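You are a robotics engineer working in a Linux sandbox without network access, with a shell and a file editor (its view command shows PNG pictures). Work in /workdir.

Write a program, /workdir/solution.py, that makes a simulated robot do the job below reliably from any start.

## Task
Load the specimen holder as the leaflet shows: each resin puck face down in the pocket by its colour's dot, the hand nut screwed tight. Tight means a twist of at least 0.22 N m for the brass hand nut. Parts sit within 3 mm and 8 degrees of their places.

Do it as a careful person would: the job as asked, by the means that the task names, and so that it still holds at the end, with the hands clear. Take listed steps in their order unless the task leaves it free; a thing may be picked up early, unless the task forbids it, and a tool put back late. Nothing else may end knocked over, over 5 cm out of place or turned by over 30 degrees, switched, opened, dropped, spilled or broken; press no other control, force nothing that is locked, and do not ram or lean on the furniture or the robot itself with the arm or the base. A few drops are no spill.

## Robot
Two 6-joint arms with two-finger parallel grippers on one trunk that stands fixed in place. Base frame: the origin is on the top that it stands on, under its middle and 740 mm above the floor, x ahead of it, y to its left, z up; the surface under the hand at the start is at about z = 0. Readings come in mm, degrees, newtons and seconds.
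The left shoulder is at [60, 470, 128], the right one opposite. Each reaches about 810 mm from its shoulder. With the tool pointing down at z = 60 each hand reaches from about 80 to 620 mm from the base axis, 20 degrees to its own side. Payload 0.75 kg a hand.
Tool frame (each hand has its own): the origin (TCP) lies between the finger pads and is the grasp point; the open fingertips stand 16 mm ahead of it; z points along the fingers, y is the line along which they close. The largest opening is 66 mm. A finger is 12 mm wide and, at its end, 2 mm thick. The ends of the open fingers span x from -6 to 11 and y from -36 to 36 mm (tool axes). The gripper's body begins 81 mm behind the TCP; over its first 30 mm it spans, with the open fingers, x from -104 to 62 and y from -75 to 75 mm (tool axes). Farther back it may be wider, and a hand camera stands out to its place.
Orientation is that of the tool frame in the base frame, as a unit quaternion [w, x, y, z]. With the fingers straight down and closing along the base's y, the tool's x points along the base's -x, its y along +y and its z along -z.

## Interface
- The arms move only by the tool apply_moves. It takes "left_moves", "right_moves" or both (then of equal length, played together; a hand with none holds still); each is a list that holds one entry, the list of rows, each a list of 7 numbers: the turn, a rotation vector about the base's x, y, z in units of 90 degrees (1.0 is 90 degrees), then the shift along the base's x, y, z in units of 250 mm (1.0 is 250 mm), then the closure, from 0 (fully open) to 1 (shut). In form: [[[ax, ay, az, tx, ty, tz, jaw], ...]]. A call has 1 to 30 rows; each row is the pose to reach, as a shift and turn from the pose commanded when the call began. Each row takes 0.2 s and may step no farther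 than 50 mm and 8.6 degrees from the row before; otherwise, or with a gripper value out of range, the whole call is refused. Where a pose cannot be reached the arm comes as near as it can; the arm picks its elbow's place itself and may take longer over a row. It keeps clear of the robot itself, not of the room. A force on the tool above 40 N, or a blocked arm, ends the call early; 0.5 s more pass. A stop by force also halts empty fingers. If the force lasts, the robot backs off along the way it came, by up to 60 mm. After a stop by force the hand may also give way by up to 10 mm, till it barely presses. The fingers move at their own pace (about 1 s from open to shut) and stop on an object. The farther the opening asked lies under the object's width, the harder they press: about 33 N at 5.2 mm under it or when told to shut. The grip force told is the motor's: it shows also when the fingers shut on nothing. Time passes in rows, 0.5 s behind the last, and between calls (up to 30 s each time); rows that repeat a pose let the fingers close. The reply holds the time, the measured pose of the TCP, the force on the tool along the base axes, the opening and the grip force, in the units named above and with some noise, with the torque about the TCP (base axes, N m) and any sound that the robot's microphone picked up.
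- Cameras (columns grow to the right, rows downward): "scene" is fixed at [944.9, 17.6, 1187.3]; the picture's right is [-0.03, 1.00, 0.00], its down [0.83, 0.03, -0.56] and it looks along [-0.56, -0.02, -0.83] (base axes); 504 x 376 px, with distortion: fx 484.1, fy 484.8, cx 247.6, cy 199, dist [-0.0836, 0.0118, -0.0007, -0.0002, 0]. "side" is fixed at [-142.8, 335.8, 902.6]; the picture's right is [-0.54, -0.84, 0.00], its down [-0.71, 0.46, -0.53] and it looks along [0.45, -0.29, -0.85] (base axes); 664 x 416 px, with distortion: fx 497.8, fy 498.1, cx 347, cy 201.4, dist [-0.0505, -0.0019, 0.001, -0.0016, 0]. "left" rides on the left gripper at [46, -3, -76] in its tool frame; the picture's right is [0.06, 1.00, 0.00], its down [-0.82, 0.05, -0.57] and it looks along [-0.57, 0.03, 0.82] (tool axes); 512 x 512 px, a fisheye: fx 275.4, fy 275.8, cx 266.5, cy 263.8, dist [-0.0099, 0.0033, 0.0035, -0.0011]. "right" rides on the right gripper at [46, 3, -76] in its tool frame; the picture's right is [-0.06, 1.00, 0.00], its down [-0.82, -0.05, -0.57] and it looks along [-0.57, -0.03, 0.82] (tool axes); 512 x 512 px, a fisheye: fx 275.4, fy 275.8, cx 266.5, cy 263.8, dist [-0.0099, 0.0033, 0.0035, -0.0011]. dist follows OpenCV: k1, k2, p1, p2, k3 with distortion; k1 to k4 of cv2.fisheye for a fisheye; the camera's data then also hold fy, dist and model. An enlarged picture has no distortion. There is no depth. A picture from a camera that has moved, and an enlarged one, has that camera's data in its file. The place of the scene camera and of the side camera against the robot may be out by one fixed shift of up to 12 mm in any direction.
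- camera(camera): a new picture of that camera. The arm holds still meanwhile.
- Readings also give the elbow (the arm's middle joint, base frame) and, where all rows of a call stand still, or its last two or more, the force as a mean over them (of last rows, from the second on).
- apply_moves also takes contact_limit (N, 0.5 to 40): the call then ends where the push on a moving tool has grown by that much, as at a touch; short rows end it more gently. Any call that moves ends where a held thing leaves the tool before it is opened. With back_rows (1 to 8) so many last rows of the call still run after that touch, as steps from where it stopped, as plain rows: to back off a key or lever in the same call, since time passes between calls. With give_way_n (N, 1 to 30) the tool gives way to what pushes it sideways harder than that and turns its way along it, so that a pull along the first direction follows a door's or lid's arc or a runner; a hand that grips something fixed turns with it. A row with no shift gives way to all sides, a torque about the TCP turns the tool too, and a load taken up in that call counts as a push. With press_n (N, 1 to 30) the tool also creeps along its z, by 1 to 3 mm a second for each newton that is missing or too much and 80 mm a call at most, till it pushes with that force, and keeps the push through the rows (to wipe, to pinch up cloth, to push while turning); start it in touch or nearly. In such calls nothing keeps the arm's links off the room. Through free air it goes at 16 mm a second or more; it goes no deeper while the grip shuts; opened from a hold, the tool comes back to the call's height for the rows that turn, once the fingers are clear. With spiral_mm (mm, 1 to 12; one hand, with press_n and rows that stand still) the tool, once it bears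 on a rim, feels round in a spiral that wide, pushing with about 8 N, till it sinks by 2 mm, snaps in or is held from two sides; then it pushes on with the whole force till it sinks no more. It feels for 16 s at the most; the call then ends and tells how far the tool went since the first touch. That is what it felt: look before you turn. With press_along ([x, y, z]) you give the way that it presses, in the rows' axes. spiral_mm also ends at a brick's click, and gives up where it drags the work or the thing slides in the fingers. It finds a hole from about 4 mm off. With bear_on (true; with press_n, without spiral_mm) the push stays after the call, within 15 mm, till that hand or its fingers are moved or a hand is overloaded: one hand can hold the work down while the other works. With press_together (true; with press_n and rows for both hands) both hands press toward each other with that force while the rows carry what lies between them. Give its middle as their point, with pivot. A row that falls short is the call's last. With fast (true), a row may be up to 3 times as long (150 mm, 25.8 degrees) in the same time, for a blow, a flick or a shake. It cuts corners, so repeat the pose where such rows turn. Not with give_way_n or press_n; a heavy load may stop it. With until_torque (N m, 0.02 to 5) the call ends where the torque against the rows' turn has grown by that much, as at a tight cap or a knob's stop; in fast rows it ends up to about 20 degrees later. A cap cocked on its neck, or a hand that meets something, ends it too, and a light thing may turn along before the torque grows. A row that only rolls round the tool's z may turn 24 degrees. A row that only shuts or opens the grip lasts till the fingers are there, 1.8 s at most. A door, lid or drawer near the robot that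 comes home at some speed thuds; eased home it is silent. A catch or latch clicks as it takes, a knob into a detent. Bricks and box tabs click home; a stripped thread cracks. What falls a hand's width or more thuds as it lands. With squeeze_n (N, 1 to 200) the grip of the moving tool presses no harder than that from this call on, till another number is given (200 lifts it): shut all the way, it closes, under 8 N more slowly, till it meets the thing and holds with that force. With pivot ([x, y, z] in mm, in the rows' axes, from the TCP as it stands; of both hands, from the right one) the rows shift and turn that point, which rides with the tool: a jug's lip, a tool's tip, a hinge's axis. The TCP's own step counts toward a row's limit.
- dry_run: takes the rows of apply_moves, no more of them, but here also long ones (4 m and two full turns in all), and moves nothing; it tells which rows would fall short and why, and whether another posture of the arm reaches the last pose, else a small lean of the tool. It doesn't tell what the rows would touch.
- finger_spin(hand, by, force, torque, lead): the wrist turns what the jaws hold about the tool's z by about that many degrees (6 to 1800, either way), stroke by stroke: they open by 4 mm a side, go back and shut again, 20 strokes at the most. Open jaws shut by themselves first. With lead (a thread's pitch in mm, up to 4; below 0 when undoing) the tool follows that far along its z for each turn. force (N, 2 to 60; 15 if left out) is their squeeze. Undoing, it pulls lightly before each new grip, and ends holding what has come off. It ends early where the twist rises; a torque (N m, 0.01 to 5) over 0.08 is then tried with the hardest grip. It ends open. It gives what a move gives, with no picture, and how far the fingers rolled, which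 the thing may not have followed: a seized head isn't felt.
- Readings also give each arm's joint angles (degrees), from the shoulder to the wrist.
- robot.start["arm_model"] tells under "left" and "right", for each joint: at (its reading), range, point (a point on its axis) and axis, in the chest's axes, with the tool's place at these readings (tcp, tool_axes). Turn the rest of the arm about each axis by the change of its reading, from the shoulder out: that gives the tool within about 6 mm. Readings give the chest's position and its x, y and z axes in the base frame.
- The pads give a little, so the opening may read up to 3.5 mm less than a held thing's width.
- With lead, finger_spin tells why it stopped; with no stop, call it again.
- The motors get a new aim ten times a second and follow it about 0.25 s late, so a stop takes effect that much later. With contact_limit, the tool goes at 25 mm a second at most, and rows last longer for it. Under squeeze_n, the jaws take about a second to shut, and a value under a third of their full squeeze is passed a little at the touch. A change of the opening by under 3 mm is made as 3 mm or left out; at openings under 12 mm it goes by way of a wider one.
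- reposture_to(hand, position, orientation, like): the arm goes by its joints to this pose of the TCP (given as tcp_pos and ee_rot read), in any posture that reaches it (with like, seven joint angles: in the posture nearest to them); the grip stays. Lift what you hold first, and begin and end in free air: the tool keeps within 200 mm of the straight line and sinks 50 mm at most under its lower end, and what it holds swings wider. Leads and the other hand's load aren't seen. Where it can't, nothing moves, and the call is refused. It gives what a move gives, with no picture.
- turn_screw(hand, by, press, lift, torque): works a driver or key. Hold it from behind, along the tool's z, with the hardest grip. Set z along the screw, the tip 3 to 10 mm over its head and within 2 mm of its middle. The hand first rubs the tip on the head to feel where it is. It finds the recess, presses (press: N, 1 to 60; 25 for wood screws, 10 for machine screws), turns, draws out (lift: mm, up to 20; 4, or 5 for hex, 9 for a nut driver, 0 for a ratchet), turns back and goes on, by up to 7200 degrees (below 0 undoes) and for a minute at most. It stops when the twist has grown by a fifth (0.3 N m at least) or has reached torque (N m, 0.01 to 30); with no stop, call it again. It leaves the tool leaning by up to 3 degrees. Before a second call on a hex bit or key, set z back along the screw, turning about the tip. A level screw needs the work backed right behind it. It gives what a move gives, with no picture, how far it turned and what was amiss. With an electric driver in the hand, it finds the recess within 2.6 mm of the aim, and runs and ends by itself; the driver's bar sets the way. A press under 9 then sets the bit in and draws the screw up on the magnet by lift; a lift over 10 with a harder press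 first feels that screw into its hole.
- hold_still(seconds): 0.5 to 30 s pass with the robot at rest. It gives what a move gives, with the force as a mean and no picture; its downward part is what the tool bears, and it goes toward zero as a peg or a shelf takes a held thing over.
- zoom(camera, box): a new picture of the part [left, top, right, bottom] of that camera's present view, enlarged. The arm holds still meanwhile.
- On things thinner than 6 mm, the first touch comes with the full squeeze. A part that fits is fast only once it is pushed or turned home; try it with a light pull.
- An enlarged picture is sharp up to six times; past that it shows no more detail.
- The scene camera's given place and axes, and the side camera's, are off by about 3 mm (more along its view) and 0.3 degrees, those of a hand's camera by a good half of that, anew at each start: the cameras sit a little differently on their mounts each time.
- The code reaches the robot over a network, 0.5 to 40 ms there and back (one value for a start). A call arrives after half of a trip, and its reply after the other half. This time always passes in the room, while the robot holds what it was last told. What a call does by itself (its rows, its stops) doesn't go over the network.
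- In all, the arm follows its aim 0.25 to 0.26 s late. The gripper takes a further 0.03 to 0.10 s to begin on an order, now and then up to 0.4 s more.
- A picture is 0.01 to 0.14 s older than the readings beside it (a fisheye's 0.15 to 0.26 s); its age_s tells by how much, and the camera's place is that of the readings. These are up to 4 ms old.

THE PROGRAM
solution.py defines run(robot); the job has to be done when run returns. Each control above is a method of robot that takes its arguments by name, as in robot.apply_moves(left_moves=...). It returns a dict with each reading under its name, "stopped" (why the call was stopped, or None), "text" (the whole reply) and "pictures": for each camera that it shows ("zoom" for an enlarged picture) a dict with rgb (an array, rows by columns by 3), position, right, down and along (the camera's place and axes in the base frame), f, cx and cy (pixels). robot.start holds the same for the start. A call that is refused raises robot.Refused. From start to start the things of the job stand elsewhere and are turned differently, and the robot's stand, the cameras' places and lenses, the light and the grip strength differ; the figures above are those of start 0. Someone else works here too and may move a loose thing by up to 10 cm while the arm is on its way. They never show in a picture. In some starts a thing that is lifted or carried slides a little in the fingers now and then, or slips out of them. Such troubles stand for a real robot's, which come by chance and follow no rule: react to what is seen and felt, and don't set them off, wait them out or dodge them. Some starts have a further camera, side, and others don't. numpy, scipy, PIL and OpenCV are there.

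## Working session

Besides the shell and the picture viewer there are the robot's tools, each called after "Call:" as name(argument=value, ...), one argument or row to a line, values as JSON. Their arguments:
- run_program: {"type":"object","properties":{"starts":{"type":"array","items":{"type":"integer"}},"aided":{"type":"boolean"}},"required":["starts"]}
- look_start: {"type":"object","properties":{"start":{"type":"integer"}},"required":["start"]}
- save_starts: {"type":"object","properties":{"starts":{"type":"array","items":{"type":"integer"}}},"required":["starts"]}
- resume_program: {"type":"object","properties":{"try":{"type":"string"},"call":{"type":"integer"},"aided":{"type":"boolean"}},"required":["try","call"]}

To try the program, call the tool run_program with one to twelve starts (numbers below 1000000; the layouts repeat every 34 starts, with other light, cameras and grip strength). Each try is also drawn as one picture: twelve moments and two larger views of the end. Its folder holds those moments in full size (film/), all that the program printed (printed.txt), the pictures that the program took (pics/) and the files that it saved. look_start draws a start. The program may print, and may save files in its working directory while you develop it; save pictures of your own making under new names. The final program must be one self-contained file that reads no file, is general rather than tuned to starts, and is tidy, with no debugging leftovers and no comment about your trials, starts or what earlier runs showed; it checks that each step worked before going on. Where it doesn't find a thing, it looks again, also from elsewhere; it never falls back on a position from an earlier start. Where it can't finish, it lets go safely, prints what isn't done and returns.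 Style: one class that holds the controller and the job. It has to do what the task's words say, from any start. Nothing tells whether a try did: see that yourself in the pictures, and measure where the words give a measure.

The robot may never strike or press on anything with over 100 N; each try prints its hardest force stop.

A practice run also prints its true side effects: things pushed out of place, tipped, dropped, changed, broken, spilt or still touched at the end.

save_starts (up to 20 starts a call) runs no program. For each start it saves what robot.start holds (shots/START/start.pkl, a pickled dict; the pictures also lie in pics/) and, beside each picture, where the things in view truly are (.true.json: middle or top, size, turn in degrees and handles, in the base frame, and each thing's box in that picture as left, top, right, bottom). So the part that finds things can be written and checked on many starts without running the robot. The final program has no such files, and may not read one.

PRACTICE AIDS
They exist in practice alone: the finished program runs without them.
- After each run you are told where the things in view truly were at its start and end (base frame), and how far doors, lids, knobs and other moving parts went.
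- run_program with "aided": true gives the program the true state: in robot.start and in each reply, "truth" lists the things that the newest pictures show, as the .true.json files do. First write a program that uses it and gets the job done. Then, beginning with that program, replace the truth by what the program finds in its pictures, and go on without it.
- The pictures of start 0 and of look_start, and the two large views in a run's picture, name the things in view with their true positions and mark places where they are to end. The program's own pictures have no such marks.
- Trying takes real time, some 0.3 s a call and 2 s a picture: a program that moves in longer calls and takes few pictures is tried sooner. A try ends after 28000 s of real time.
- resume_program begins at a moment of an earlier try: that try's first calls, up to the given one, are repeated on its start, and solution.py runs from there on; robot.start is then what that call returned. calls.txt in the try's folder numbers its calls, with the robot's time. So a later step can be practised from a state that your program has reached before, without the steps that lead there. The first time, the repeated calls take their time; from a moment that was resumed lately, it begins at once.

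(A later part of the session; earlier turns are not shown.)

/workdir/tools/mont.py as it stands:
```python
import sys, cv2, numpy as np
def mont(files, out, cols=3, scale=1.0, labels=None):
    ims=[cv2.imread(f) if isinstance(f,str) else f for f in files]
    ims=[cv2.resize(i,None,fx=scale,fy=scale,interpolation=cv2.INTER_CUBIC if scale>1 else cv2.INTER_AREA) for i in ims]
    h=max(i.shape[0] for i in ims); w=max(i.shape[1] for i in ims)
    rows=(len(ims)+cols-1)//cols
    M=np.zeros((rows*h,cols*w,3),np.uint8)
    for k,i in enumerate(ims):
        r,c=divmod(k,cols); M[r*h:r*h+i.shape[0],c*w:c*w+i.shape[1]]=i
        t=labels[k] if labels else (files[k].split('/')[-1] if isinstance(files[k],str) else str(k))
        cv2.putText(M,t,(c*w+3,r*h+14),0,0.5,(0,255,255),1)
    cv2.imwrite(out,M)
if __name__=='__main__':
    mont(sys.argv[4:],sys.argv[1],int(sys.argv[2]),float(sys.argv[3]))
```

View /workdir/v/a.png

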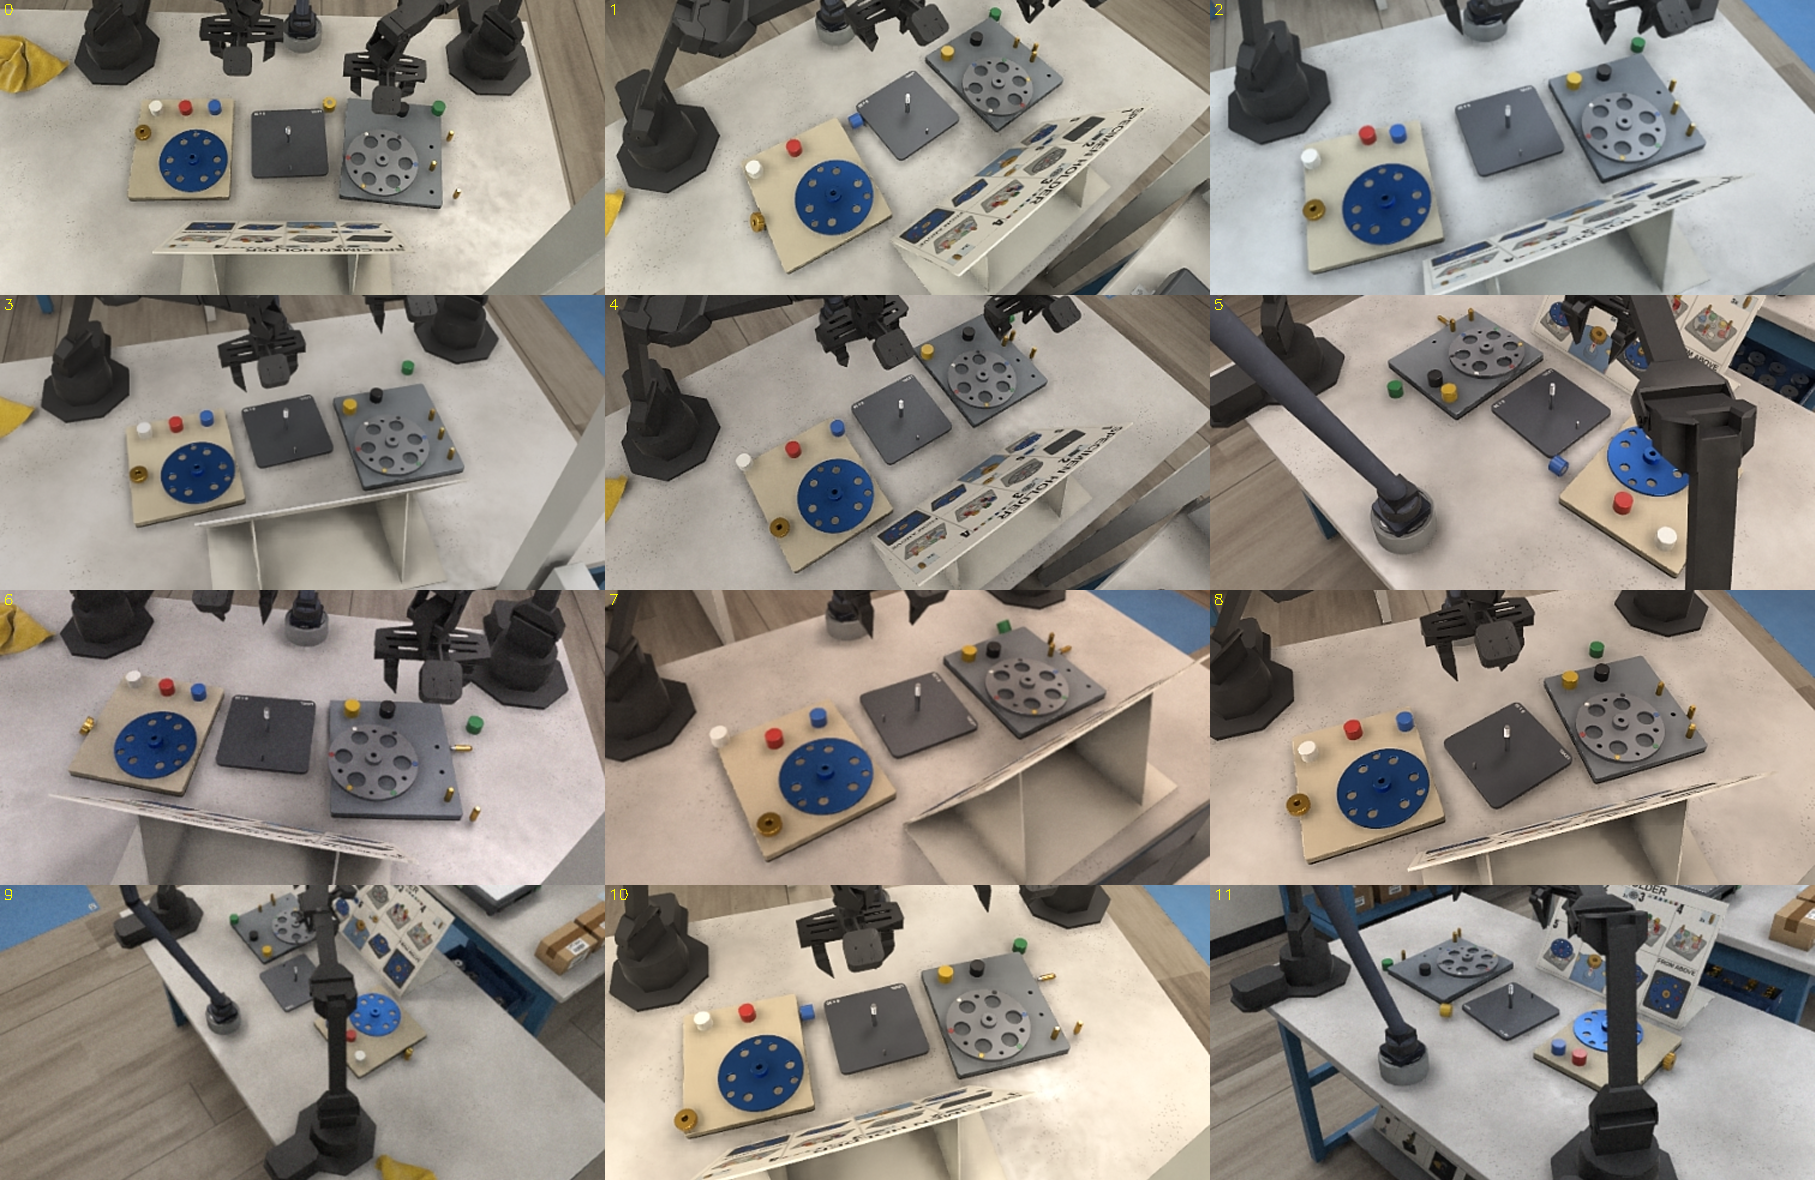

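View /workdir/v/b.png

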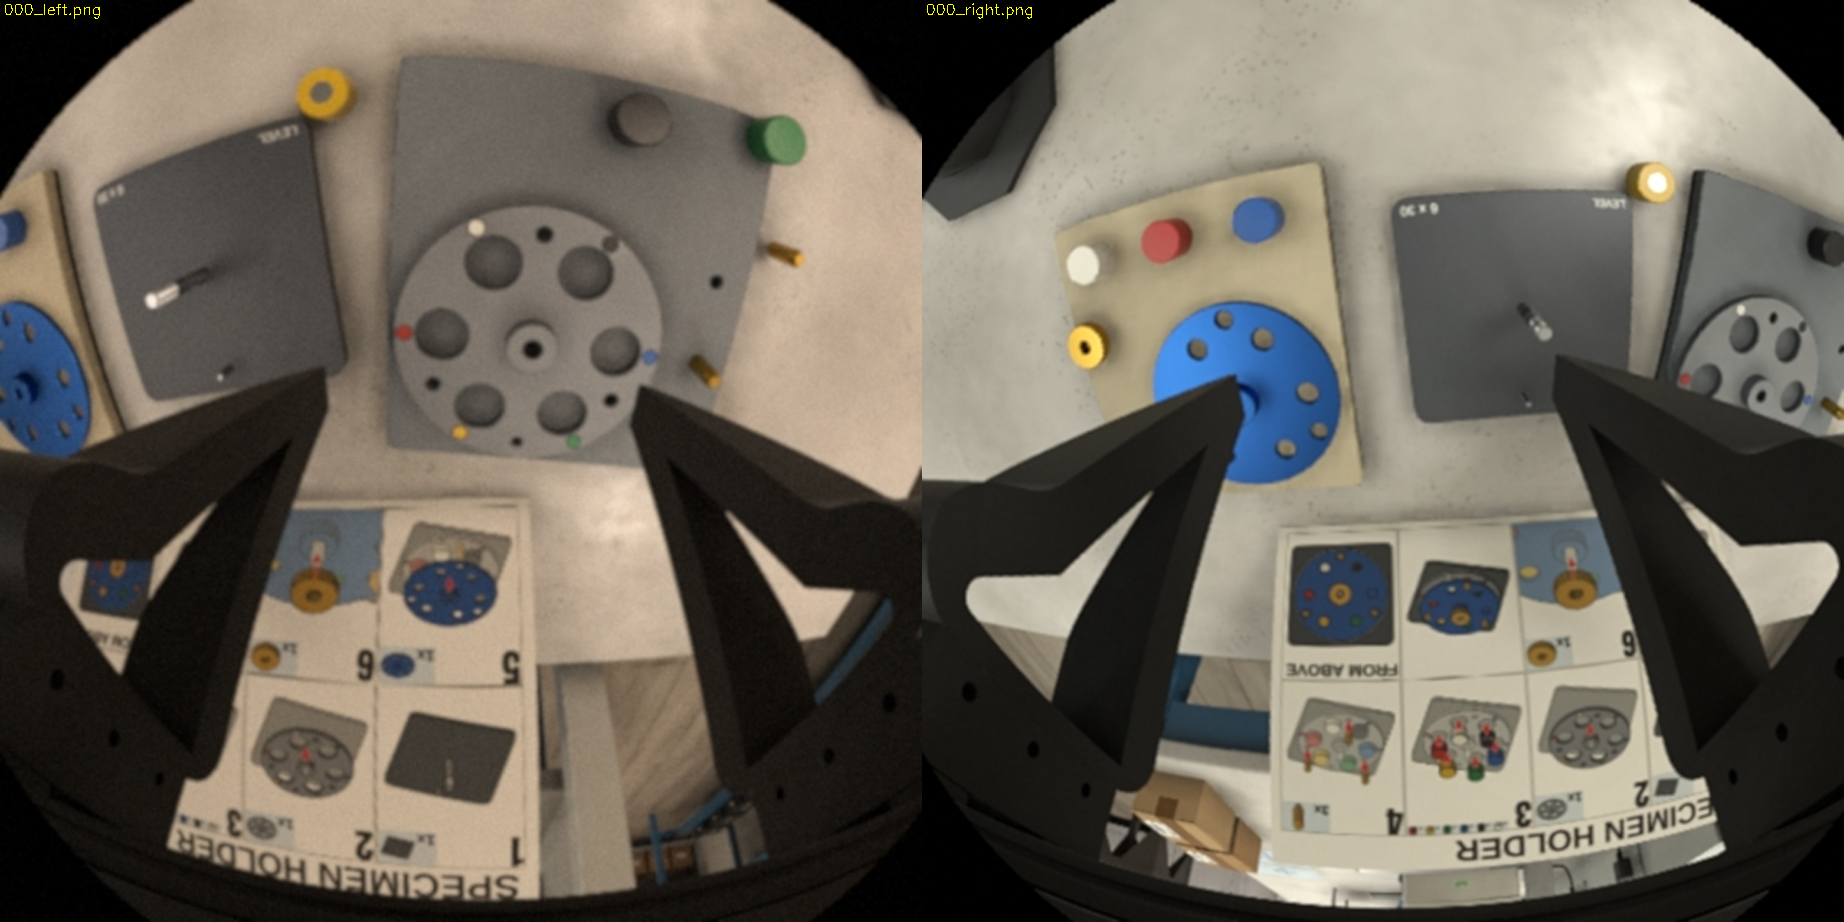

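```bash
cd /workdir; cat > tools/truth.py <<'E'
import json,glob
def truth(i):
    out={}
    allt=[]
    for f in sorted(glob.glob(f'/workdir/shots/{i}/pics/*.true.json')):
        for t in json.load(open(f))['things']:
            if not any(u['name']==t['name'] and u['centre']==t['centre'] for u in allt): allt.append(t)
    return allt
E
python3 - <<'E'
import sys; sys.path.insert(0,'tools')
from truth import truth
import pickle
short={'levelling plate':'LEV','silver pocket disc':'DISC','brass drive pin':'pin','blue pressure plate':'PP','brass hand nut':'NUT','specimen holder leaflet':'leaf'}
for i in range(34):
    T=truth(i)
    s=pickle.load(open(f'shots/{i}/start.pkl','rb'))
    print(i,list(s['pictures']), s['pictures']['scene']['position'])
    o=[]
    for t in sorted(T,key=lambda t:t['name']):
        n=short.get(t['name'],t['name'].split()[0]+('B' if 'board' in t['name'] else ''))
        c=t['centre']
        o.append(f"{n}({c[0]:.0f},{c[1]:.0f},{c[2]:.0f}|y{t['yaw']:.0f}"+(f" T{t['tilt']}" if t['tilt'] else '')+')')
    print('   ',' '.join(o))
E
```

```text
0 ['scene', 'right', 'left', 'side'] [ 944.9   17.6 1187.3]
    beigeB(331,-260,9|y-87) black(226,238,30|y-151) PP(367,-230,28|y-87) blue(236,-196,30|y-87) pin(430,344,20|y151) pin(371,296,29|y-95) pin(290,344,20|y-115) NUT(306,-353,26|y-76) green(221,323,30|y-81) greyB(324,212,9|y-95) LEV(309,-21,38|y-85) red(239,-264,30|y-87) DISC(360,185,30|y-95) leaf(592,-14,133|y-88) white(242,-332,30|y-87) yellow(208,70,12|y106 T180)
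1 ['scene', 'right', 'left', 'side'] [ 709.5 -346.   851.4]
    beigeB(334,-268,9|y-97) black(251,244,30|y-45) PP(375,-245,28|y-97) blue(257,-115,15|y-6 T90) pin(356,343,20|y33) pin(375,312,29|y-90) pin(320,312,29|y-90) NUT(330,-389,17|y-36 T57) green(209,353,12|y77) greyB(335,225,9|y-90) LEV(305,-10,38|y-90) red(243,-256,30|y-97) DISC(379,191,30|y4) leaf(600,4,133|y-90) white(236,-344,30|y30) yellow(243,157,30|y-90)
2 ['scene', 'right', 'left', 'side'] [ 830.3 -248.5  806.2]
    beigeB(334,-328,9|y-94) black(243,175,30|y-90) PP(374,-303,28|y-94) blue(248,-254,30|y-94) pin(430,262,29|y-90) pin(375,262,29|y-90) pin(318,294,20|y-143) NUT(352,-423,26|y130) green(182,293,12|y-161) greyB(335,175,9|y-90) LEV(291,-52,38|y-90) red(232,-309,30|y101) DISC(373,151,30|y-90) leaf(583,-60,133|y-90) white(248,-416,30|y83) yellow(243,107,30|y-90)
3 ['scene', 'right', 'left', 'side'] [1104.1 -172.  1003.4]
    beigeB(333,-257,9|y-87) black(247,190,30|y94) PP(370,-227,28|y-87) blue(238,-195,30|y-87) pin(441,294,29|y-90) pin(386,293,29|y-90) pin(331,293,29|y-90) NUT(358,-346,26|y-22) green(159,300,12|y-134) greyB(346,206,9|y-90) LEV(286,-26,38|y-86) red(242,-262,30|y-87) DISC(385,182,30|y-90) leaf(591,-15,133|y-91) white(246,-330,30|y-87) yellow(269,122,30|y52)
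4 ['scene', 'right', 'left', 'side'] [ 705.5 -282.3  878. ]
    beigeB(350,-258,9|y-91) black(219,243,30|y-146) PP(388,-231,28|y-91) blue(266,-155,30|y152) pin(285,329,29|y-30 T2) pin(349,342,20|y-99) pin(288,301,29|y-92) NUT(389,-353,26|y-177) green(226,370,15|y1 T90) greyB(300,214,9|y-92) LEV(309,-20,38|y-92) red(258,-257,30|y-91) DISC(337,189,30|y-92) leaf(590,-10,133|y-90) white(227,-354,30|y-49) yellow(208,125,30|y63)
5 ['scene', 'right', 'left', 'side'] [-209.8 -454.3  773.5]
    beigeB(340,-241,9|y-85) black(239,209,30|y-154) PP(376,-210,28|y-85) blue(256,-101,15|y-178 T90) pin(430,312,29|y-90) pin(375,312,29|y-90) pin(394,367,6|y-1 T90) NUT(381,-333,26|y-108) green(174,258,12|y-46) greyB(335,225,9|y-90) LEV(352,1,38|y177) red(262,-231,30|y6) DISC(373,201,30|y-90) leaf(594,-16,133|y-91) white(255,-317,30|y-85) yellow(232,158,30|y0)
6 ['scene', 'right', 'left', 'side'] [885.2 126.1 767.9]
    beigeB(338,-252,9|y-92) black(235,192,30|y-83) PP(377,-226,28|y-92) blue(249,-181,30|y-92) pin(410,301,29|y-83) pin(434,345,20|y179) pin(288,335,6|y7 T90) NUT(358,-374,17|y-169 T53) green(233,363,12|y-49) greyB(327,203,9|y-83) LEV(307,-29,38|y-88) red(246,-249,30|y-92) DISC(354,171,30|y-89) leaf(587,1,133|y-92) white(237,-322,30|y-83) yellow(244,124,30|y-83)
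7 ['scene', 'right', 'left', 'side'] [ 867.  -359.5  677.8]
    beigeB(335,-246,9|y-89) black(258,209,30|y52) PP(372,-217,28|y-89) blue(258,-181,30|y154) pin(284,346,20|y-108) pin(311,363,6|y180 T90) pin(320,312,29|y-90) NUT(422,-329,26|y-89) green(191,292,18|y-74 T37) greyB(335,225,9|y-90) LEV(313,-9,38|y175) red(266,-266,30|y-69) DISC(373,201,30|y-90) leaf(591,63,133|y-87) white(215,-347,30|y-54) yellow(243,157,30|y-90)
8 ['scene', 'right', 'left', 'side'] [ 884.8 -171.9  756.2]
    beigeB(331,-255,9|y-88) black(243,225,30|y-90) PP(367,-226,28|y-88) blue(248,-167,30|y-154) pin(430,312,29|y-90) pin(385,343,20|y-122) pin(320,312,29|y-90) NUT(366,-362,26|y117) green(161,254,12|y172) greyB(335,225,9|y-90) LEV(352,-6,38|y-162) red(239,-259,30|y-88) DISC(373,201,30|y-90) leaf(597,12,133|y-92) white(264,-339,30|y15) yellow(243,157,30|y-90)
9 ['scene', 'right', 'left', 'side'] [-370.1 -918.7 1415.6]
    beigeB(334,-268,9|y-90) black(237,217,30|y-4) PP(372,-240,28|y-90) blue(243,-199,30|y-90) pin(387,343,20|y120) pin(375,312,29|y-90) pin(320,312,29|y-90) NUT(366,-398,17|y-156 T90) green(222,319,30|y-59) greyB(335,225,9|y-90) LEV(253,-1,38|y-3) red(264,-265,30|y-164) DISC(379,183,30|y-2) leaf(587,-19,133|y-92) white(242,-335,30|y-90) yellow(237,136,30|y-111)
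10 ['scene', 'right', 'left', 'side'] [ 866.6 -146.2  827.9]
    beigeB(331,-303,9|y-90) black(243,175,30|y-90) PP(368,-275,28|y-90) blue(256,-176,15|y-1 T90) pin(430,262,29|y-90) pin(424,315,20|y-102) pin(284,317,6|y-180 T90) NUT(435,-404,26|y-7) green(193,294,12|y88) greyB(335,175,9|y-90) LEV(315,-55,38|y-88) red(241,-289,30|y-178) DISC(373,151,30|y-90) leaf(581,-128,133|y-88) white(239,-372,30|y-90) yellow(243,107,30|y-90)
11 ['scene', 'right', 'left', 'side'] [-533.1 -771.   777.8]
    beigeB(338,-269,9|y-88) black(260,239,30|y-35) PP(374,-240,28|y-88) blue(243,-205,30|y-88) pin(430,312,29|y-90) pin(468,334,20|y-68) pin(275,344,20|y158) NUT(374,-391,17|y2 T90) green(227,354,12|y60) greyB(335,225,9|y-90) LEV(301,-17,38|y-97) red(246,-256,30|y-121) DISC(373,201,30|y-90) leaf(595,-135,133|y-89) white(243,-360,30|y-127) yellow(188,80,15|y32 T90)
12 ['scene', 'right', 'left', 'side'] [-281.9  502.6  629.8]
    beigeB(340,-253,9|y-91) black(243,225,30|y-90) PP(373,-197,28|y2) blue(240,-174,30|y133) pin(466,310,20|y124) pin(326,341,20|y-168) pin(320,312,29|y-90) NUT(329,-338,26|y-118) green(152,261,12|y-2) greyB(335,225,9|y-90) LEV(292,-4,38|y-88) red(248,-252,30|y-91) DISC(373,201,30|y-90) leaf(595,17,133|y-88) white(247,-320,30|y-91) yellow(243,157,30|y-90)
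13 ['scene', 'right', 'left', 'side'] [ 971.3 -155.8  709.8]
    beigeB(316,-284,9|y-99) black(241,242,30|y132) PP(358,-263,28|y-99) blue(236,-203,30|y-99) pin(430,312,29|y-90) pin(462,343,20|y147) pin(382,344,20|y-169) NUT(294,-391,26|y127) green(169,322,12|y36) greyB(335,225,9|y-90) LEV(294,-15,38|y-81) red(224,-252,30|y-39) DISC(373,201,30|y-90) leaf(595,21,133|y-92) white(221,-315,30|y173) yellow(243,157,30|y-90)
14 ['scene', 'right', 'left', 'side'] [-287.2  528.5  631.8]
    beigeB(331,-261,9|y-77) black(243,225,30|y-90) PP(362,-225,28|y-77) blue(232,-221,30|y-47) pin(430,312,29|y-90) pin(375,312,29|y-90) pin(430,342,20|y-24) NUT(443,-340,26|y174) green(150,276,12|y-131) greyB(335,225,9|y-90) LEV(349,-3,38|y-171) red(260,-312,30|y61) DISC(373,201,30|y-90) leaf(596,11,133|y-90) white(246,-371,30|y-104) yellow(231,166,30|y-93)
15 ['scene', 'right', 'left', 'side'] [ 922.2 -496.7 1099.9]
    beigeB(342,-271,9|y-95) black(243,225,30|y-90) PP(382,-246,28|y-95) blue(256,-195,30|y-95) pin(312,341,20|y-168) pin(375,312,29|y-90) pin(320,312,29|y-90) NUT(382,-378,26|y-141) green(165,275,12|y-50) greyB(335,225,9|y-90) LEV(288,-11,38|y-79) red(238,-277,30|y-116) DISC(373,201,30|y-90) leaf(590,-10,133|y-90) white(245,-331,30|y-95) yellow(256,139,30|y-63)
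16 ['scene', 'right', 'left', 'side'] [-247.1 -615.9  609.6]
    beigeB(322,-269,9|y-76) black(243,225,30|y-90) PP(329,-211,28|y108) blue(201,-199,30|y118) pin(430,312,29|y-90) pin(375,312,29|y-90) pin(393,370,6|y17 T90) NUT(325,-367,26|y-97) green(185,334,12|y51) greyB(335,225,9|y-90) LEV(332,-3,38|y177) red(215,-271,30|y98) DISC(373,201,30|y-90) leaf(595,58,133|y-87) white(257,-380,30|y8) yellow(236,127,30|y-9)
17 ['scene', 'right', 'left', 'side'] [473.4 720.1 650.4]
    beigeB(349,-262,9|y-90) black(243,225,30|y-90) PP(387,-234,28|y-90) blue(251,-214,30|y107) pin(369,343,20|y147) pin(470,333,20|y105) pin(304,342,20|y90) NUT(401,-368,26|y-27) green(227,355,12|y-129) greyB(335,225,9|y-90) LEV(290,-4,38|y-83) red(262,-273,30|y72) DISC(373,201,30|y-90) leaf(596,-7,133|y-91) white(257,-330,30|y-90) yellow(255,153,30|y-33)
18 ['scene', 'right', 'left', 'side'] [829.7 -49.2 848.5]
    beigeB(341,-256,9|y-88) black(231,219,30|y-87) PP(378,-227,28|y-88) blue(266,-210,30|y-161) pin(413,316,29|y-87) pin(358,313,29|y-87) pin(466,325,20|y-80) NUT(337,-353,26|y-128) green(240,316,30|y-38) greyB(323,224,9|y-87) LEV(288,-20,38|y-89) red(249,-260,30|y-88) DISC(362,202,30|y-87) leaf(590,1,133|y-89) white(265,-337,30|y4) yellow(235,151,30|y-87)
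19 ['scene', 'right', 'left', 'side'] [ 822.8 -222.3  855.3]
    beigeB(331,-242,9|y-86) black(257,200,30|y162) PP(367,-211,28|y-86) blue(244,-175,30|y116) pin(439,301,29|y-92) pin(384,302,29|y-92) pin(328,344,20|y146) NUT(452,-354,17|y175 T55) green(215,370,12|y30) greyB(341,217,9|y-92) LEV(357,-10,38|y-6) red(240,-249,30|y-86) DISC(379,191,30|y-92) leaf(598,32,133|y-90) white(245,-317,30|y-86) yellow(260,119,30|y-24)
20 ['scene', 'right', 'left', 'side'] [-415.  -916.  1359.1]
    beigeB(318,-266,9|y-84) black(243,225,30|y-90) PP(355,-212,28|y16) blue(219,-167,30|y-169) pin(351,362,6|y2 T90) pin(375,312,29|y-90) pin(306,344,20|y-80) NUT(363,-348,26|y-84) green(258,358,12|y-165) greyB(335,225,9|y-90) LEV(305,-10,38|y-90) red(217,-236,30|y-81) DISC(373,201,30|y-90) leaf(605,-15,133|y-91) white(212,-376,30|y-118) yellow(256,119,30|y-167)
21 ['scene', 'right', 'left', 'side'] [757.5 -98.1 916.4]
    beigeB(337,-260,9|y-97) black(243,225,30|y-90) PP(379,-237,28|y-97) blue(262,-164,30|y118) pin(320,344,20|y-149) pin(274,343,20|y-12) pin(320,312,29|y-90) NUT(392,-388,17|y58 T55) green(224,357,12|y75) greyB(335,225,9|y-90) LEV(262,-15,38|y-76) red(238,-221,30|y-177) DISC(373,201,30|y-90) leaf(589,23,133|y-90) white(258,-346,30|y-23) yellow(243,157,30|y-90)
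22 ['scene', 'right', 'left', 'side'] [749.3 489.7 726.7]
    beigeB(338,-273,9|y-90) black(243,225,30|y-90) PP(387,-250,28|y-11) blue(263,-186,30|y82) pin(465,344,20|y13) pin(375,312,29|y-90) pin(320,312,29|y-90) NUT(403,-398,18|y1 T90) green(240,319,30|y-20) greyB(335,225,9|y-90) LEV(313,-19,38|y-95) red(252,-283,30|y139) DISC(382,189,30|y17) leaf(590,-10,133|y-90) white(246,-340,30|y-90) yellow(208,68,15|y93 T90)
23 ['scene', 'right', 'left', 'side'] [ 513.8 -667.4  760. ]
    beigeB(328,-278,9|y-86) black(243,225,30|y-90) PP(364,-248,28|y-86) blue(222,-181,30|y-133) pin(430,312,29|y-90) pin(447,344,20|y-115) pin(320,312,29|y-90) NUT(389,-395,17|y13 T58) green(156,316,12|y-3) greyB(335,225,9|y-90) LEV(288,-8,38|y-85) red(255,-320,30|y-129) DISC(373,201,30|y-90) leaf(577,-7,133|y-89) white(258,-374,30|y150) yellow(243,157,30|y-90)
24 ['scene', 'right', 'left', 'side'] [806.8 378.3 688.1]
    beigeB(349,-291,9|y-91) black(266,159,30|y-87) PP(387,-263,28|y-91) blue(258,-221,30|y-91) pin(430,274,29|y-87) pin(464,279,29|y142 T1) pin(320,268,29|y-87) NUT(412,-389,26|y91) green(162,203,12|y-35) greyB(339,182,9|y-87) LEV(309,-70,38|y-83) red(257,-289,30|y-91) DISC(379,160,30|y-87) leaf(593,-44,133|y-89) white(242,-380,30|y-85) yellow(251,109,30|y-87)
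25 ['scene', 'right', 'left', 'side'] [1206.  -233.8  926.2]
    beigeB(340,-320,9|y-97) black(243,175,30|y-90) PP(381,-297,28|y-97) blue(264,-222,30|y-82) pin(430,262,29|y-90) pin(466,295,20|y78) pin(284,311,6|y3 T90) NUT(380,-404,26|y173) green(163,295,12|y-100) greyB(335,175,9|y-90) LEV(313,-56,38|y-104) red(248,-310,30|y-97) DISC(373,151,30|y-90) leaf(598,-42,133|y-91) white(254,-401,30|y118) yellow(256,118,30|y-78)
26 ['scene', 'right', 'left', 'side'] [ 853.2 -423.6  683.2]
    beigeB(328,-261,9|y-90) black(258,218,30|y-100) PP(366,-233,28|y-90) blue(231,-217,30|y85) pin(430,312,29|y-90) pin(417,362,6|y-5 T90) pin(320,312,29|y-90) NUT(445,-342,26|y-4) green(235,366,12|y91) greyB(335,225,9|y-90) LEV(306,-9,38|y107) red(236,-262,30|y-90) DISC(373,201,30|y-90) leaf(588,-68,133|y-90) white(237,-330,30|y-90) yellow(243,157,30|y-90)
27 ['scene', 'right', 'left', 'side'] [748.9 -36.5 910.7]
    beigeB(325,-270,9|y-84) black(251,234,30|y81) PP(360,-238,28|y-84) blue(229,-234,30|y-93) pin(432,304,29|y-92) pin(424,342,20|y5) pin(461,344,20|y-90) NUT(418,-345,26|y-84) green(259,365,12|y-20) greyB(334,220,9|y-92) LEV(286,-12,38|y-85) red(227,-293,30|y19) DISC(372,195,30|y-92) leaf(593,-28,133|y-88) white(218,-369,30|y-78) yellow(240,155,30|y-92)
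28 ['scene', 'right', 'left', 'side'] [-157.  -871.4  979.6]
    beigeB(345,-257,9|y-87) black(243,225,30|y-90) PP(381,-227,28|y-87) blue(252,-177,30|y176) pin(412,363,6|y-175 T90) pin(375,312,29|y-90) pin(298,344,20|y48) NUT(394,-378,18|y4 T90) green(154,263,12|y143) greyB(335,225,9|y-90) LEV(355,-1,38|y15) red(253,-263,30|y-87) DISC(373,201,30|y-90) leaf(590,-10,133|y-90) white(255,-360,30|y-91) yellow(243,157,30|y-90)
29 ['scene', 'right', 'left', 'side'] [ 838.  -442.5  611.7]
    beigeB(347,-247,9|y-90) black(254,228,30|y-90) PP(385,-219,28|y-90) blue(276,-174,30|y-121) pin(282,366,6|y-5 T90) pin(459,343,29|y11 T4) pin(331,314,29|y-90) NUT(347,-333,26|y106) green(186,304,15|y-81 T90) greyB(346,227,9|y-90) LEV(308,-11,38|y-87) red(255,-246,30|y-90) DISC(377,210,30|y-177) leaf(589,37,133|y-90) white(191,-342,15|y-90 T90) yellow(247,122,30|y123)
30 ['scene', 'right', 'left', 'side'] [ 840.4 -495.1  622.8]
    beigeB(336,-264,9|y-83) black(243,225,30|y-90) PP(370,-232,28|y-83) blue(236,-208,30|y-83) pin(267,342,20|y-138) pin(356,361,6|y6 T90) pin(320,312,29|y-90) NUT(331,-394,17|y8 T90) green(190,363,12|y-86) greyB(335,225,9|y-90) LEV(356,-16,38|y-166) red(246,-298,30|y85) DISC(373,201,30|y-90) leaf(601,-3,133|y-89) white(253,-343,30|y-83) yellow(243,157,30|y-90)
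31 ['scene', 'right', 'left', 'side'] [ 892.9 -341.5  692.5]
    beigeB(348,-229,9|y-90) black(239,226,30|y-85) PP(386,-202,28|y-90) blue(261,-87,15|y179 T90) pin(418,329,29|y-85) pin(363,324,29|y-85) pin(308,320,29|y-85) NUT(455,-353,17|y0 T90) green(145,287,12|y78) greyB(331,234,9|y-85) LEV(292,11,38|y-92) red(256,-229,30|y-90) DISC(371,214,30|y-85) leaf(590,-10,133|y-90) white(272,-283,30|y67) yellow(245,158,30|y-85)
32 ['scene', 'right', 'left', 'side'] [ 872.8 -900.5  802.6]
    beigeB(331,-265,9|y-91) black(243,225,30|y-90) PP(370,-238,28|y-91) blue(241,-195,30|y-91) pin(316,342,20|y-94) pin(320,312,29|y24) pin(469,325,20|y166) NUT(471,-354,18|y-95 T90) green(153,327,12|y29 T180) greyB(335,225,9|y-90) LEV(354,-17,38|y178) red(239,-263,30|y-91) DISC(373,201,30|y-90) leaf(577,-44,133|y-90) white(238,-331,30|y-91) yellow(243,157,30|y-90)
33 ['scene', 'right', 'left', 'side'] [-284.7 -575.4  640.9]
    beigeB(331,-235,9|y-88) black(255,204,30|y-180) PP(368,-206,28|y-88) blue(250,-181,30|y-157) pin(455,366,6|y-1 T90) pin(309,339,29|y113 T1) pin(320,312,29|y-90) NUT(495,-336,8|y11 T180) green(187,286,12|y180) greyB(335,225,9|y-90) LEV(275,-10,38|y-180) red(239,-239,30|y-88) DISC(373,201,30|y-90) leaf(583,117,133|y-89) white(218,-332,30|y-164) yellow(254,120,30|y-1)
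```

Call:
look_start(
  start=1,
)

```text
time: 0.0
left_tcp_pos: [381.0, 261.8, 225.5]
left_ee_rot: [-0.006, 0.002, 1.0, 0.003]
left_force: [0.3, -0.8, 0.4]
left_wrist_torque: [0.01, 0.01, 0.01]
left_opening: 66.0
left_gripper_force: 0.0
left_joint angles: [32.9, 5.0, 0.0, 84.3, 0.0, 91.5, 32.7]
left_elbow: [132.1, 423.1, 421.9]
right_tcp_pos: [287.1, -38.3, 268.7]
right_ee_rot: [-0.003, -0.002, 1.0, -0.008]
right_force: [0.5, 0.2, -0.6]
right_wrist_torque: [0.02, 0.02, -0.01]
right_opening: 66.0
right_gripper_force: 0.1
right_joint angles: [62.3, 34.7, 0.0, 30.2, 0.0, 116.2, 62.1]
right_elbow: [162.2, -276.2, 340.8]
chest position: [0.1, 0.0, 128.0]
chest axes: [[1.0, 0.0, 0.0], [0.0, 1.0, 0.0], [0.0, 0.0, 1.0]]
pictures: runs/003_start1/pics/000_scene.png, runs/003_start1/pics/000_right.png, runs/003_start1/pics/000_left.png, runs/003_start1/pics/000_side.png
```

```bash
cd /workdir; python3 - <<'E'
import pickle
for i in range(34):
    s=pickle.load(open(f'shots/{i}/start.pkl','rb'))
    p=s['pictures']
    print(i,s['left_tcp_pos'],s['right_tcp_pos'],s['chest position'],s['arm_model']['left']['point'][0],p['left']['rgb'].shape,p['left']['f'],p['scene']['rgb'].shape,p['scene']['f'],p['side']['position'])
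E
```

```text
0 [314.8, 159.2, 225.3] [270.7, -100.0, 276.4] [0.1, 0.1, 127.9] [60.0, 470.0, -48.0] (512, 512, 3) 275.4 (376, 504, 3) 484.1 [-142.8  335.8  902.6]
1 [381.0, 261.8, 225.5] [287.1, -38.3, 268.7] [0.1, 0.0, 128.0] [60.0, 470.0, -48.0] (512, 512, 3) 275.4 (376, 504, 3) 372.6 [-470.4 1118.8 1094.2]
2 [323.5, 140.9, 224.5] [273.6, -91.5, 279.3] [0.0, 0.0, 128.2] [60.0, 470.0, -48.0] (512, 512, 3) 275.4 (376, 504, 3) 423.1 [ -98.3   86.8 1355.9]
3 [292.3, 199.0, 274.5] [344.3, -77.3, 224.4] [-0.0, 0.1, 127.9] [60.0, 470.0, -48.0] (512, 512, 3) 275.4 (376, 504, 3) 484.1 [-220.3 -760.8 1003.3]
4 [363.7, 204.4, 225.6] [278.6, -74.0, 258.5] [0.0, -0.0, 128.1] [60.0, 470.0, -48.0] (512, 512, 3) 275.4 (376, 504, 3) 370.0 [-304.3 -885.8 1459.4]
5 [359.3, 211.9, 226.6] [344.2, -77.6, 224.8] [-0.0, -0.1, 128.0] [60.0, 470.0, -48.0] (512, 512, 3) 275.4 (376, 504, 3) 453.4 [1333.2 -409.2 1312.9]
6 [357.8, 214.3, 225.1] [280.1, -68.3, 256.1] [0.1, -0.1, 128.1] [60.0, 470.0, -48.0] (512, 512, 3) 275.4 (376, 504, 3) 417.1 [  34.7  -80.8 1039.8]
7 [328.5, 259.2, 277.8] [344.9, -76.6, 249.3] [0.0, 0.1, 127.8] [60.0, 470.0, -48.0] (512, 512, 3) 275.4 (376, 504, 3) 423.3 [ -436.6 -1147.3  1100.1]
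8 [293.4, 197.6, 309.4] [349.8, -50.8, 224.8] [0.2, -0.1, 128.1] [60.0, 470.0, -48.0] (512, 512, 3) 275.4 (376, 504, 3) 435.0 [  16.4   45.3 1022.9]
9 [366.2, 198.8, 226.0] [280.4, -66.6, 261.6] [0.1, -0.0, 128.1] [60.0, 470.0, -48.0] (512, 512, 3) 275.4 (376, 504, 3) 484.1 [ 718.8 -360.2  852.4]
10 [308.5, 171.9, 275.3] [339.9, -94.0, 223.7] [0.0, 0.1, 128.0] [60.0, 470.0, -48.0] (512, 512, 3) 275.4 (376, 504, 3) 426.7 [-225.8 -793.1 1076.6]
11 [299.3, 187.8, 247.1] [334.6, -111.2, 245.3] [-0.2, 0.1, 128.1] [60.0, 470.0, -48.0] (512, 512, 3) 275.4 (376, 504, 3) 484.1 [-301.1  542.6  610.6]
12 [327.1, 260.6, 254.1] [281.2, -62.6, 247.0] [-0.0, -0.0, 127.9] [60.0, 470.0, -48.0] (512, 512, 3) 275.4 (376, 504, 3) 477.1 [ 761.5 -209.   842.9]
13 [312.1, 165.0, 248.3] [335.4, -109.5, 224.1] [0.1, 0.1, 128.1] [60.0, 470.0, -48.0] (512, 512, 3) 275.4 (376, 504, 3) 403.6 [-97.8 454.6 867. ]
14 [401.9, 284.1, 226.1] [284.4, -51.3, 266.3] [0.1, -0.1, 128.0] [60.0, 470.0, -48.0] (512, 512, 3) 275.4 (376, 504, 3) 459.0 [1300.6  -39.8  807.8]
15 [360.8, 209.8, 225.3] [346.0, -69.1, 224.2] [0.2, 0.1, 128.1] [60.0, 470.0, -48.0] (512, 512, 3) 275.4 (376, 504, 3) 484.1 [-309.6 -826.5 1499.2]
16 [359.0, 212.1, 226.6] [331.4, -119.5, 225.7] [-0.0, -0.2, 128.1] [60.0, 470.0, -48.0] (512, 512, 3) 275.4 (376, 504, 3) 484.1 [927.5 851.5 774.8]
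17 [278.5, 218.4, 303.9] [280.3, -67.7, 258.2] [0.0, 0.1, 128.0] [60.0, 470.0, -48.0] (512, 512, 3) 275.4 (376, 504, 3) 409.6 [-241.7 -592.1 1170.9]
18 [374.0, 239.3, 225.8] [275.3, -87.3, 271.4] [-0.1, 0.1, 128.0] [60.0, 470.0, -48.0] (512, 512, 3) 275.4 (376, 504, 3) 462.0 [-254.1  523.4  688.3]
19 [308.8, 171.5, 263.8] [334.1, -113.8, 225.0] [-0.2, -0.0, 128.0] [60.0, 470.0, -48.0] (512, 512, 3) 275.4 (376, 504, 3) 401.7 [ -77.7 -804.2 1088.4]
20 [291.3, 200.7, 305.5] [348.3, -58.7, 223.5] [0.0, -0.1, 127.9] [60.0, 470.0, -48.0] (512, 512, 3) 275.4 (376, 504, 3) 484.1 [1087.3 -211.1 1058. ]
21 [298.6, 188.9, 282.6] [338.6, -98.1, 224.9] [0.0, 0.0, 128.0] [60.0, 470.0, -48.0] (512, 512, 3) 275.4 (376, 504, 3) 446.4 [-260.3 -835.5 1525.2]
22 [320.8, 145.7, 224.8] [344.9, -74.3, 246.2] [-0.1, 0.0, 127.9] [60.0, 470.0, -48.0] (512, 512, 3) 275.4 (376, 504, 3) 396.2 [ -258.6 -1258.3  1173.5]
23 [368.2, 195.9, 225.3] [280.2, -67.8, 251.4] [-0.1, -0.1, 127.9] [60.0, 470.0, -48.0] (512, 512, 3) 275.4 (376, 504, 3) 360.1 [-458.3  638.9  982.6]
24 [334.3, 109.9, 224.0] [318.9, -150.5, 262.0] [-0.2, 0.1, 128.0] [60.0, 470.0, -48.0] (512, 512, 3) 275.4 (376, 504, 3) 405.4 [-365.9  724.1  889.8]
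25 [330.7, 122.0, 245.7] [333.9, -113.1, 224.1] [0.0, 0.1, 127.9] [60.0, 470.0, -48.0] (512, 512, 3) 275.4 (376, 504, 3) 484.1 [-171.5 -677.8 1149.8]
26 [326.8, 260.5, 247.5] [342.2, -86.0, 224.8] [0.0, 0.1, 128.0] [60.0, 470.0, -48.0] (512, 512, 3) 275.4 (376, 504, 3) 394.9 [-164.4 -114.1 1363.5]
27 [282.0, 213.6, 288.1] [342.6, -84.3, 224.0] [-0.0, 0.1, 128.0] [60.0, 470.0, -48.0] (512, 512, 3) 275.4 (376, 504, 3) 433.7 [ -72.4 -634.6 1196.9]
28 [364.8, 203.2, 226.2] [285.1, -43.1, 262.6] [0.1, 0.0, 128.0] [60.0, 470.0, -48.0] (512, 512, 3) 275.4 (376, 504, 3) 484.1 [1110.8 -400.2  979.4]
29 [346.1, 233.4, 225.8] [350.8, -45.3, 223.3] [-0.1, 0.1, 128.0] [60.0, 470.0, -48.0] (512, 512, 3) 275.4 (376, 504, 3) 425.2 [ -85.7 -417.8  856.3]
30 [341.6, 241.1, 270.0] [340.9, -90.7, 225.5] [0.1, -0.1, 127.9] [60.0, 470.0, -48.0] (512, 512, 3) 275.4 (376, 504, 3) 434.2 [ -648.  -1107.8   994.8]
31 [303.3, 180.6, 285.6] [340.9, -89.9, 224.1] [-0.1, 0.0, 127.9] [60.0, 470.0, -48.0] (512, 512, 3) 275.4 (376, 504, 3) 397.8 [-909.6 1321.8 1401.4]
32 [311.6, 165.5, 226.3] [339.6, -95.7, 225.4] [0.1, -0.1, 128.0] [60.0, 470.0, -48.0] (512, 512, 3) 275.4 (376, 504, 3) 484.1 [ -81.1  -39.9 1401.3]
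33 [297.8, 190.2, 268.6] [337.8, -101.3, 225.4] [0.1, 0.0, 128.3] [60.0, 470.0, -48.0] (512, 512, 3) 275.4 (376, 504, 3) 448.7 [-329.   559.5  641. ]
```

```bash
cd /workdir; python3 tools/mont.py v/a.png 2 1.5 runs/003_start1/pics/000_scene.png runs/003_start1/pics/000_side.png; cat > solution.py <<'E'
import numpy as np, os, sys
def run(robot):
    print(os.getcwd(), sys.version, os.listdir('.'))
    print([m for m in dir(robot) if not m.startswith('_')])
    print(robot.start.keys())
    print(robot.start.get('truth'))
    r=robot.zoom(camera='left', box=[30,270,330,500])
    print({k:v for k,v in r.items() if k!='pictures'})
    print({k:{a:(b.shape if a=='rgb' else b) for a,b in v.items()} for k,v in r['pictures'].items()})
    r=robot.zoom(camera='right', box=[185,280,445,480])
    r=robot.zoom(camera='right', box=[195,290,335,380])
    r=robot.zoom(camera='right', box=[195,370,335,470])
    r=robot.zoom(camera='side', box=[180,0,400,150])
    r=robot.zoom(camera='side', box=[315,150,425,250])
    r=robot.zoom(camera='side', box=[200,170,350,320])
    r=robot.zoom(camera='side', box=[390,90,530,200])
    r=robot.zoom(camera='left', box=[205,100,385,270])
    r=robot.zoom(camera='left', box=[40,40,220,230])
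    r=robot.zoom(camera='right', box=[70,100,250,280])
    r=robot.zoom(camera='scene', box=[200,200,290,290])
    r=robot.zoom(camera='scene', box=[350,230,400,305])
    try:
        print(os.listdir('/workdir'))
    except Exception as e: print(e)
E
```

```text
(no output)
```

View /workdir/v/a.png

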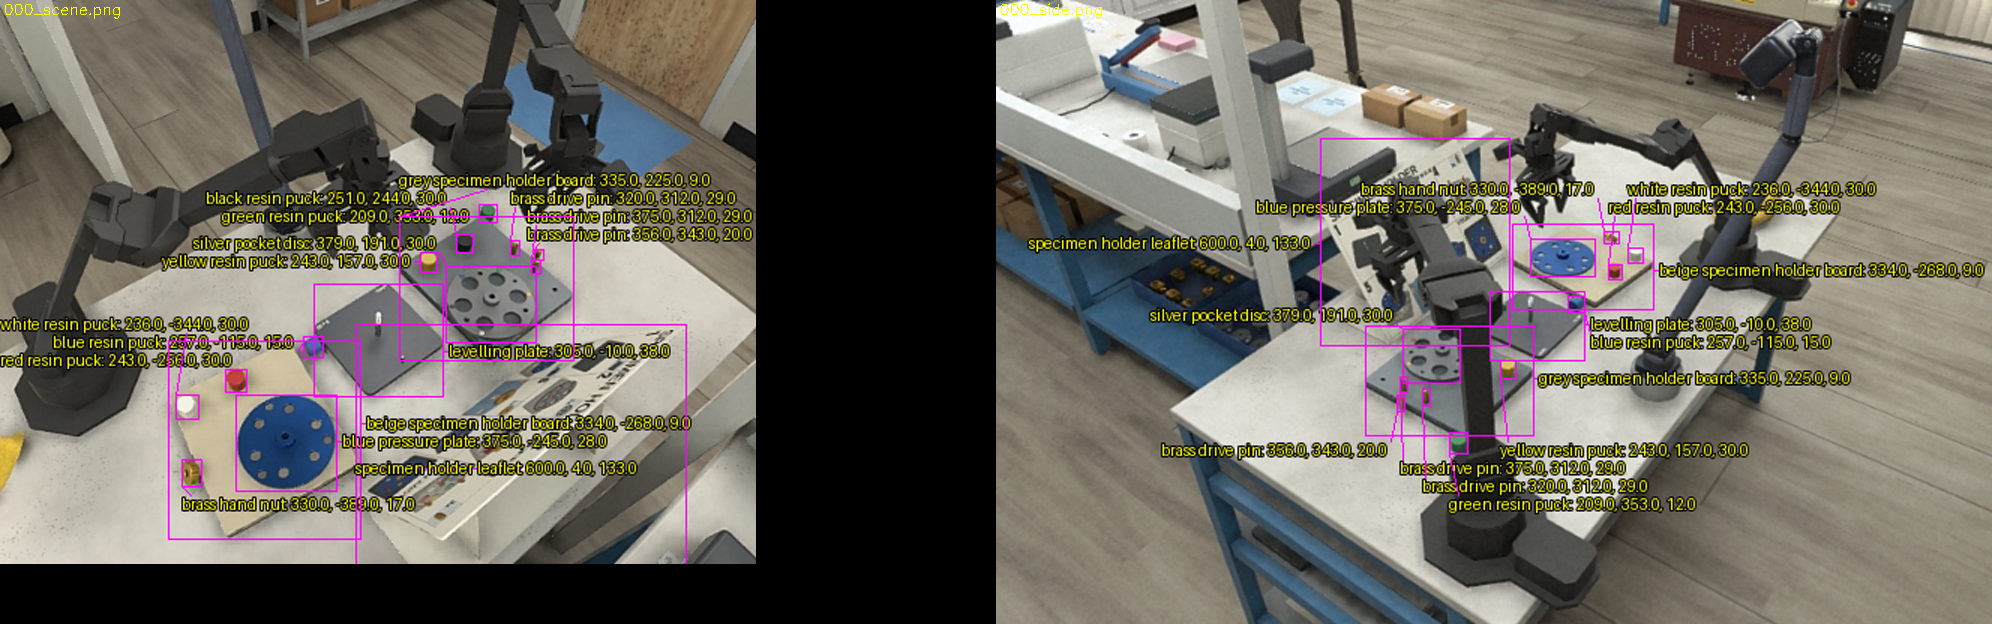

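Call:
run_program(
  starts=[0],
  aided=true,
)

```text
start 0: the program ran to its end; ended at 1 s after 13 calls; force stops 0; side effects: none; picture: runs/004_start0/film.png
truly, at the start (base frame, mm): levelling plate middle [309.0, -21.0, 38.0], turned -85.0 degrees; silver pocket disc middle [360.0, 185.0, 30.0], turned -95.0 degrees; brass drive pin middle [430.0, 344.0, 20.0], turned 151.0 degrees; brass drive pin middle [371.0, 296.0, 29.0], turned -95.0 degrees; brass drive pin middle [290.0, 344.0, 20.0], turned -115.0 degrees; red resin puck middle [239.0, -264.0, 30.0], turned -87.0 degrees; yellow resin puck middle [208.0, 70.0, 12.0], turned 106.0 degrees; green resin puck middle [221.0, 323.0, 30.0], turned -81.0 degrees; blue resin puck middle [236.0, -196.0, 30.0], turned -87.0 degrees; black resin puck middle [226.0, 238.0, 30.0], turned -151.0 degrees; white resin puck middle [242.0, -332.0, 30.0], turned -87.0 degrees; blue pressure plate middle [367.0, -230.0, 28.0], turned -87.0 degrees; brass hand nut middle [306.0, -353.0, 26.0], turned -76.0 degrees; grey specimen holder board middle [324.0, 212.0, 9.0], turned -95.0 degrees; beige specimen holder board middle [331.0, -260.0, 9.0], turned -87.0 degrees; specimen holder leaflet middle [592.0, -14.0, 133.0], turned -88.0 degrees
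truly, at the end (base frame, mm): levelling plate middle [309.0, -21.0, 38.0], turned -85.0 degrees; silver pocket disc middle [360.0, 185.0, 30.0], turned -95.0 degrees; brass drive pin middle [430.0, 344.0, 20.0], turned 151.0 degrees; brass drive pin middle [371.0, 296.0, 29.0], turned -95.0 degrees; brass drive pin middle [290.0, 344.0, 20.0], turned -115.0 degrees; red resin puck middle [239.0, -264.0, 30.0], turned -87.0 degrees; yellow resin puck middle [208.0, 70.0, 12.0], turned 106.0 degrees; green resin puck middle [221.0, 323.0, 30.0], turned -81.0 degrees; blue resin puck middle [236.0, -196.0, 30.0], turned -87.0 degrees; black resin puck middle [226.0, 238.0, 30.0], turned -151.0 degrees; white resin puck middle [242.0, -332.0, 30.0], turned -87.0 degrees; blue pressure plate middle [367.0, -230.0, 28.0], turned -87.0 degrees; brass hand nut middle [306.0, -353.0, 26.0], turned -76.0 degrees; grey specimen holder board middle [324.0, 212.0, 9.0], turned -95.0 degrees; beige specimen holder board middle [331.0, -260.0, 9.0], turned -87.0 degrees; specimen holder leaflet middle [592.0, -14.0, 133.0], turned -88.0 degrees
'silver pocket disc', 'centre': [360.0, 185.0, 30.0], 'size': [160.0, 160.0, 23.0], 'yaw': -95.0, 'tilt': 0, 'foot_top_z': [18.0, 41.0]}, {'name': 'brass drive pin', 'centre': [430.0, 344.0, 20.0], 'size': [12.0, 12.0, 40.0], 'yaw': 151.0, 'tilt': 0, 'foot_top_z': [0.0, 40.0]}, {'name': 'brass drive pin', 'centre': [371.0, 296.0, 29.0], 'size': [12.0, 12.0, 40.0], 'yaw': -95.0, 'tilt': 0, 'foot_top_z': [9.0, 49.0]}, {'name': 'brass drive pin', 'centre': [290.0, 344.0, 20.0], 'size': [12.0, 12.0, 40.0], 'yaw': -115.0, 'tilt': 0, 'foot_top_z': [0.0, 40.0]}, {'name': 'red resin puck', 'centre': [239.0, -264.0, 30.0], 'size': [30.0, 30.0, 24.0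], 'yaw': -87.0, 'tilt': 0, 'foot_top_z': [18.0, 42.0]}, {'name': 'yellow resin puck', 'centre': [208.0, 70.0, 12.0], 'size': [30.0, 30.0, 24.0], 'yaw': 106.0, 'tilt': 180, 'foot_top_z': [0.0, 24.0]}, {'name': 'green resin puck', 'centre': [221.0, 323.0, 30.0], 'size': [30.0, 30.0, 24.0], 'yaw': -81.0, 'tilt': 0, 'foot_top_z': [18.0, 42.0]}, {'name': 'blue resin puck', 'centre': [236.0, -196.0, 30.0], 'size': [30.0, 30.0, 24.0], 'yaw': -87.0, 'tilt': 0, 'foot_top_z': [18.0, 42.0]}, {'name': 'black resin puck', 'centre': [226.0, 238.0, 30.0], 'size': [30.0, 30.0, 24.0], 'yaw': -151.0, 'tilt': 0, 'foot_top_z': [18.0, 42.0]}, {'name': 'white resin puck', 'centre': [242.0, -332.0, 30.0], 'size': [30.0, 30.0, 24.0], 'yaw': -87.0, 'tilt': 0, 'foot_top_z': [18.0, 42.0]}, {'name': 'blue pressure plate', 'centre': [367.0, -230.0, 28.0], 'size': [152.0, 152.0, 20.0], 'yaw': -87.0, 'tilt': 0, 'foot_top_z': [18.0, 38.0]}, {'name': 'brass hand nut', 'centre': [306.0, -353.0, 26.0], 'size': [36.0, 36.0, 16.0], 'yaw': -76.0, 'tilt': 0, 'foot_top_z': [18.0, 34.0]}, {'name': 'grey specimen holder board', 'centre': [324.0, 212.0, 9.0], 'size': [220.0, 250.0, 18.0], 'yaw': -95.0, 'tilt': 0, 'foot_top_z': [0.0, 18.0]}, {'name': 'beige specimen holder board', 'centre': [331.0, -260.0, 9.0], 'size': [220.0, 250.0, 18.0], 'yaw': -87.0, 'tilt': 0, 'foot_top_z': [0.0, 18.0]}, {'name': 'specimen holder leaflet', 'centre': [592.0, -14.0, 133.0], 'size': [420.0, 193.0, 265.0], 'yaw': -88.0, 'tilt': 0, 'foot_top_z': [0.0, 265.0]}]}
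{'zoom': {'position': array([268.5, 155. , 301.7]), 'right': array([-0.0547,  0.9985,  0.0098]), 'down': array([0.8214, 0.0394, 0.5691]), 'along': array([ 0.5678,  0.0391, -0.8222]), 'f': 207.6, 'cx': 445.0, 'cy': 66.6, 'age_s': 0.219, 'rgb': (512, 512, 3)}}
['shots', 'solution.py', 'v', 'tools', 'pics', 'start0', 'runs']
```

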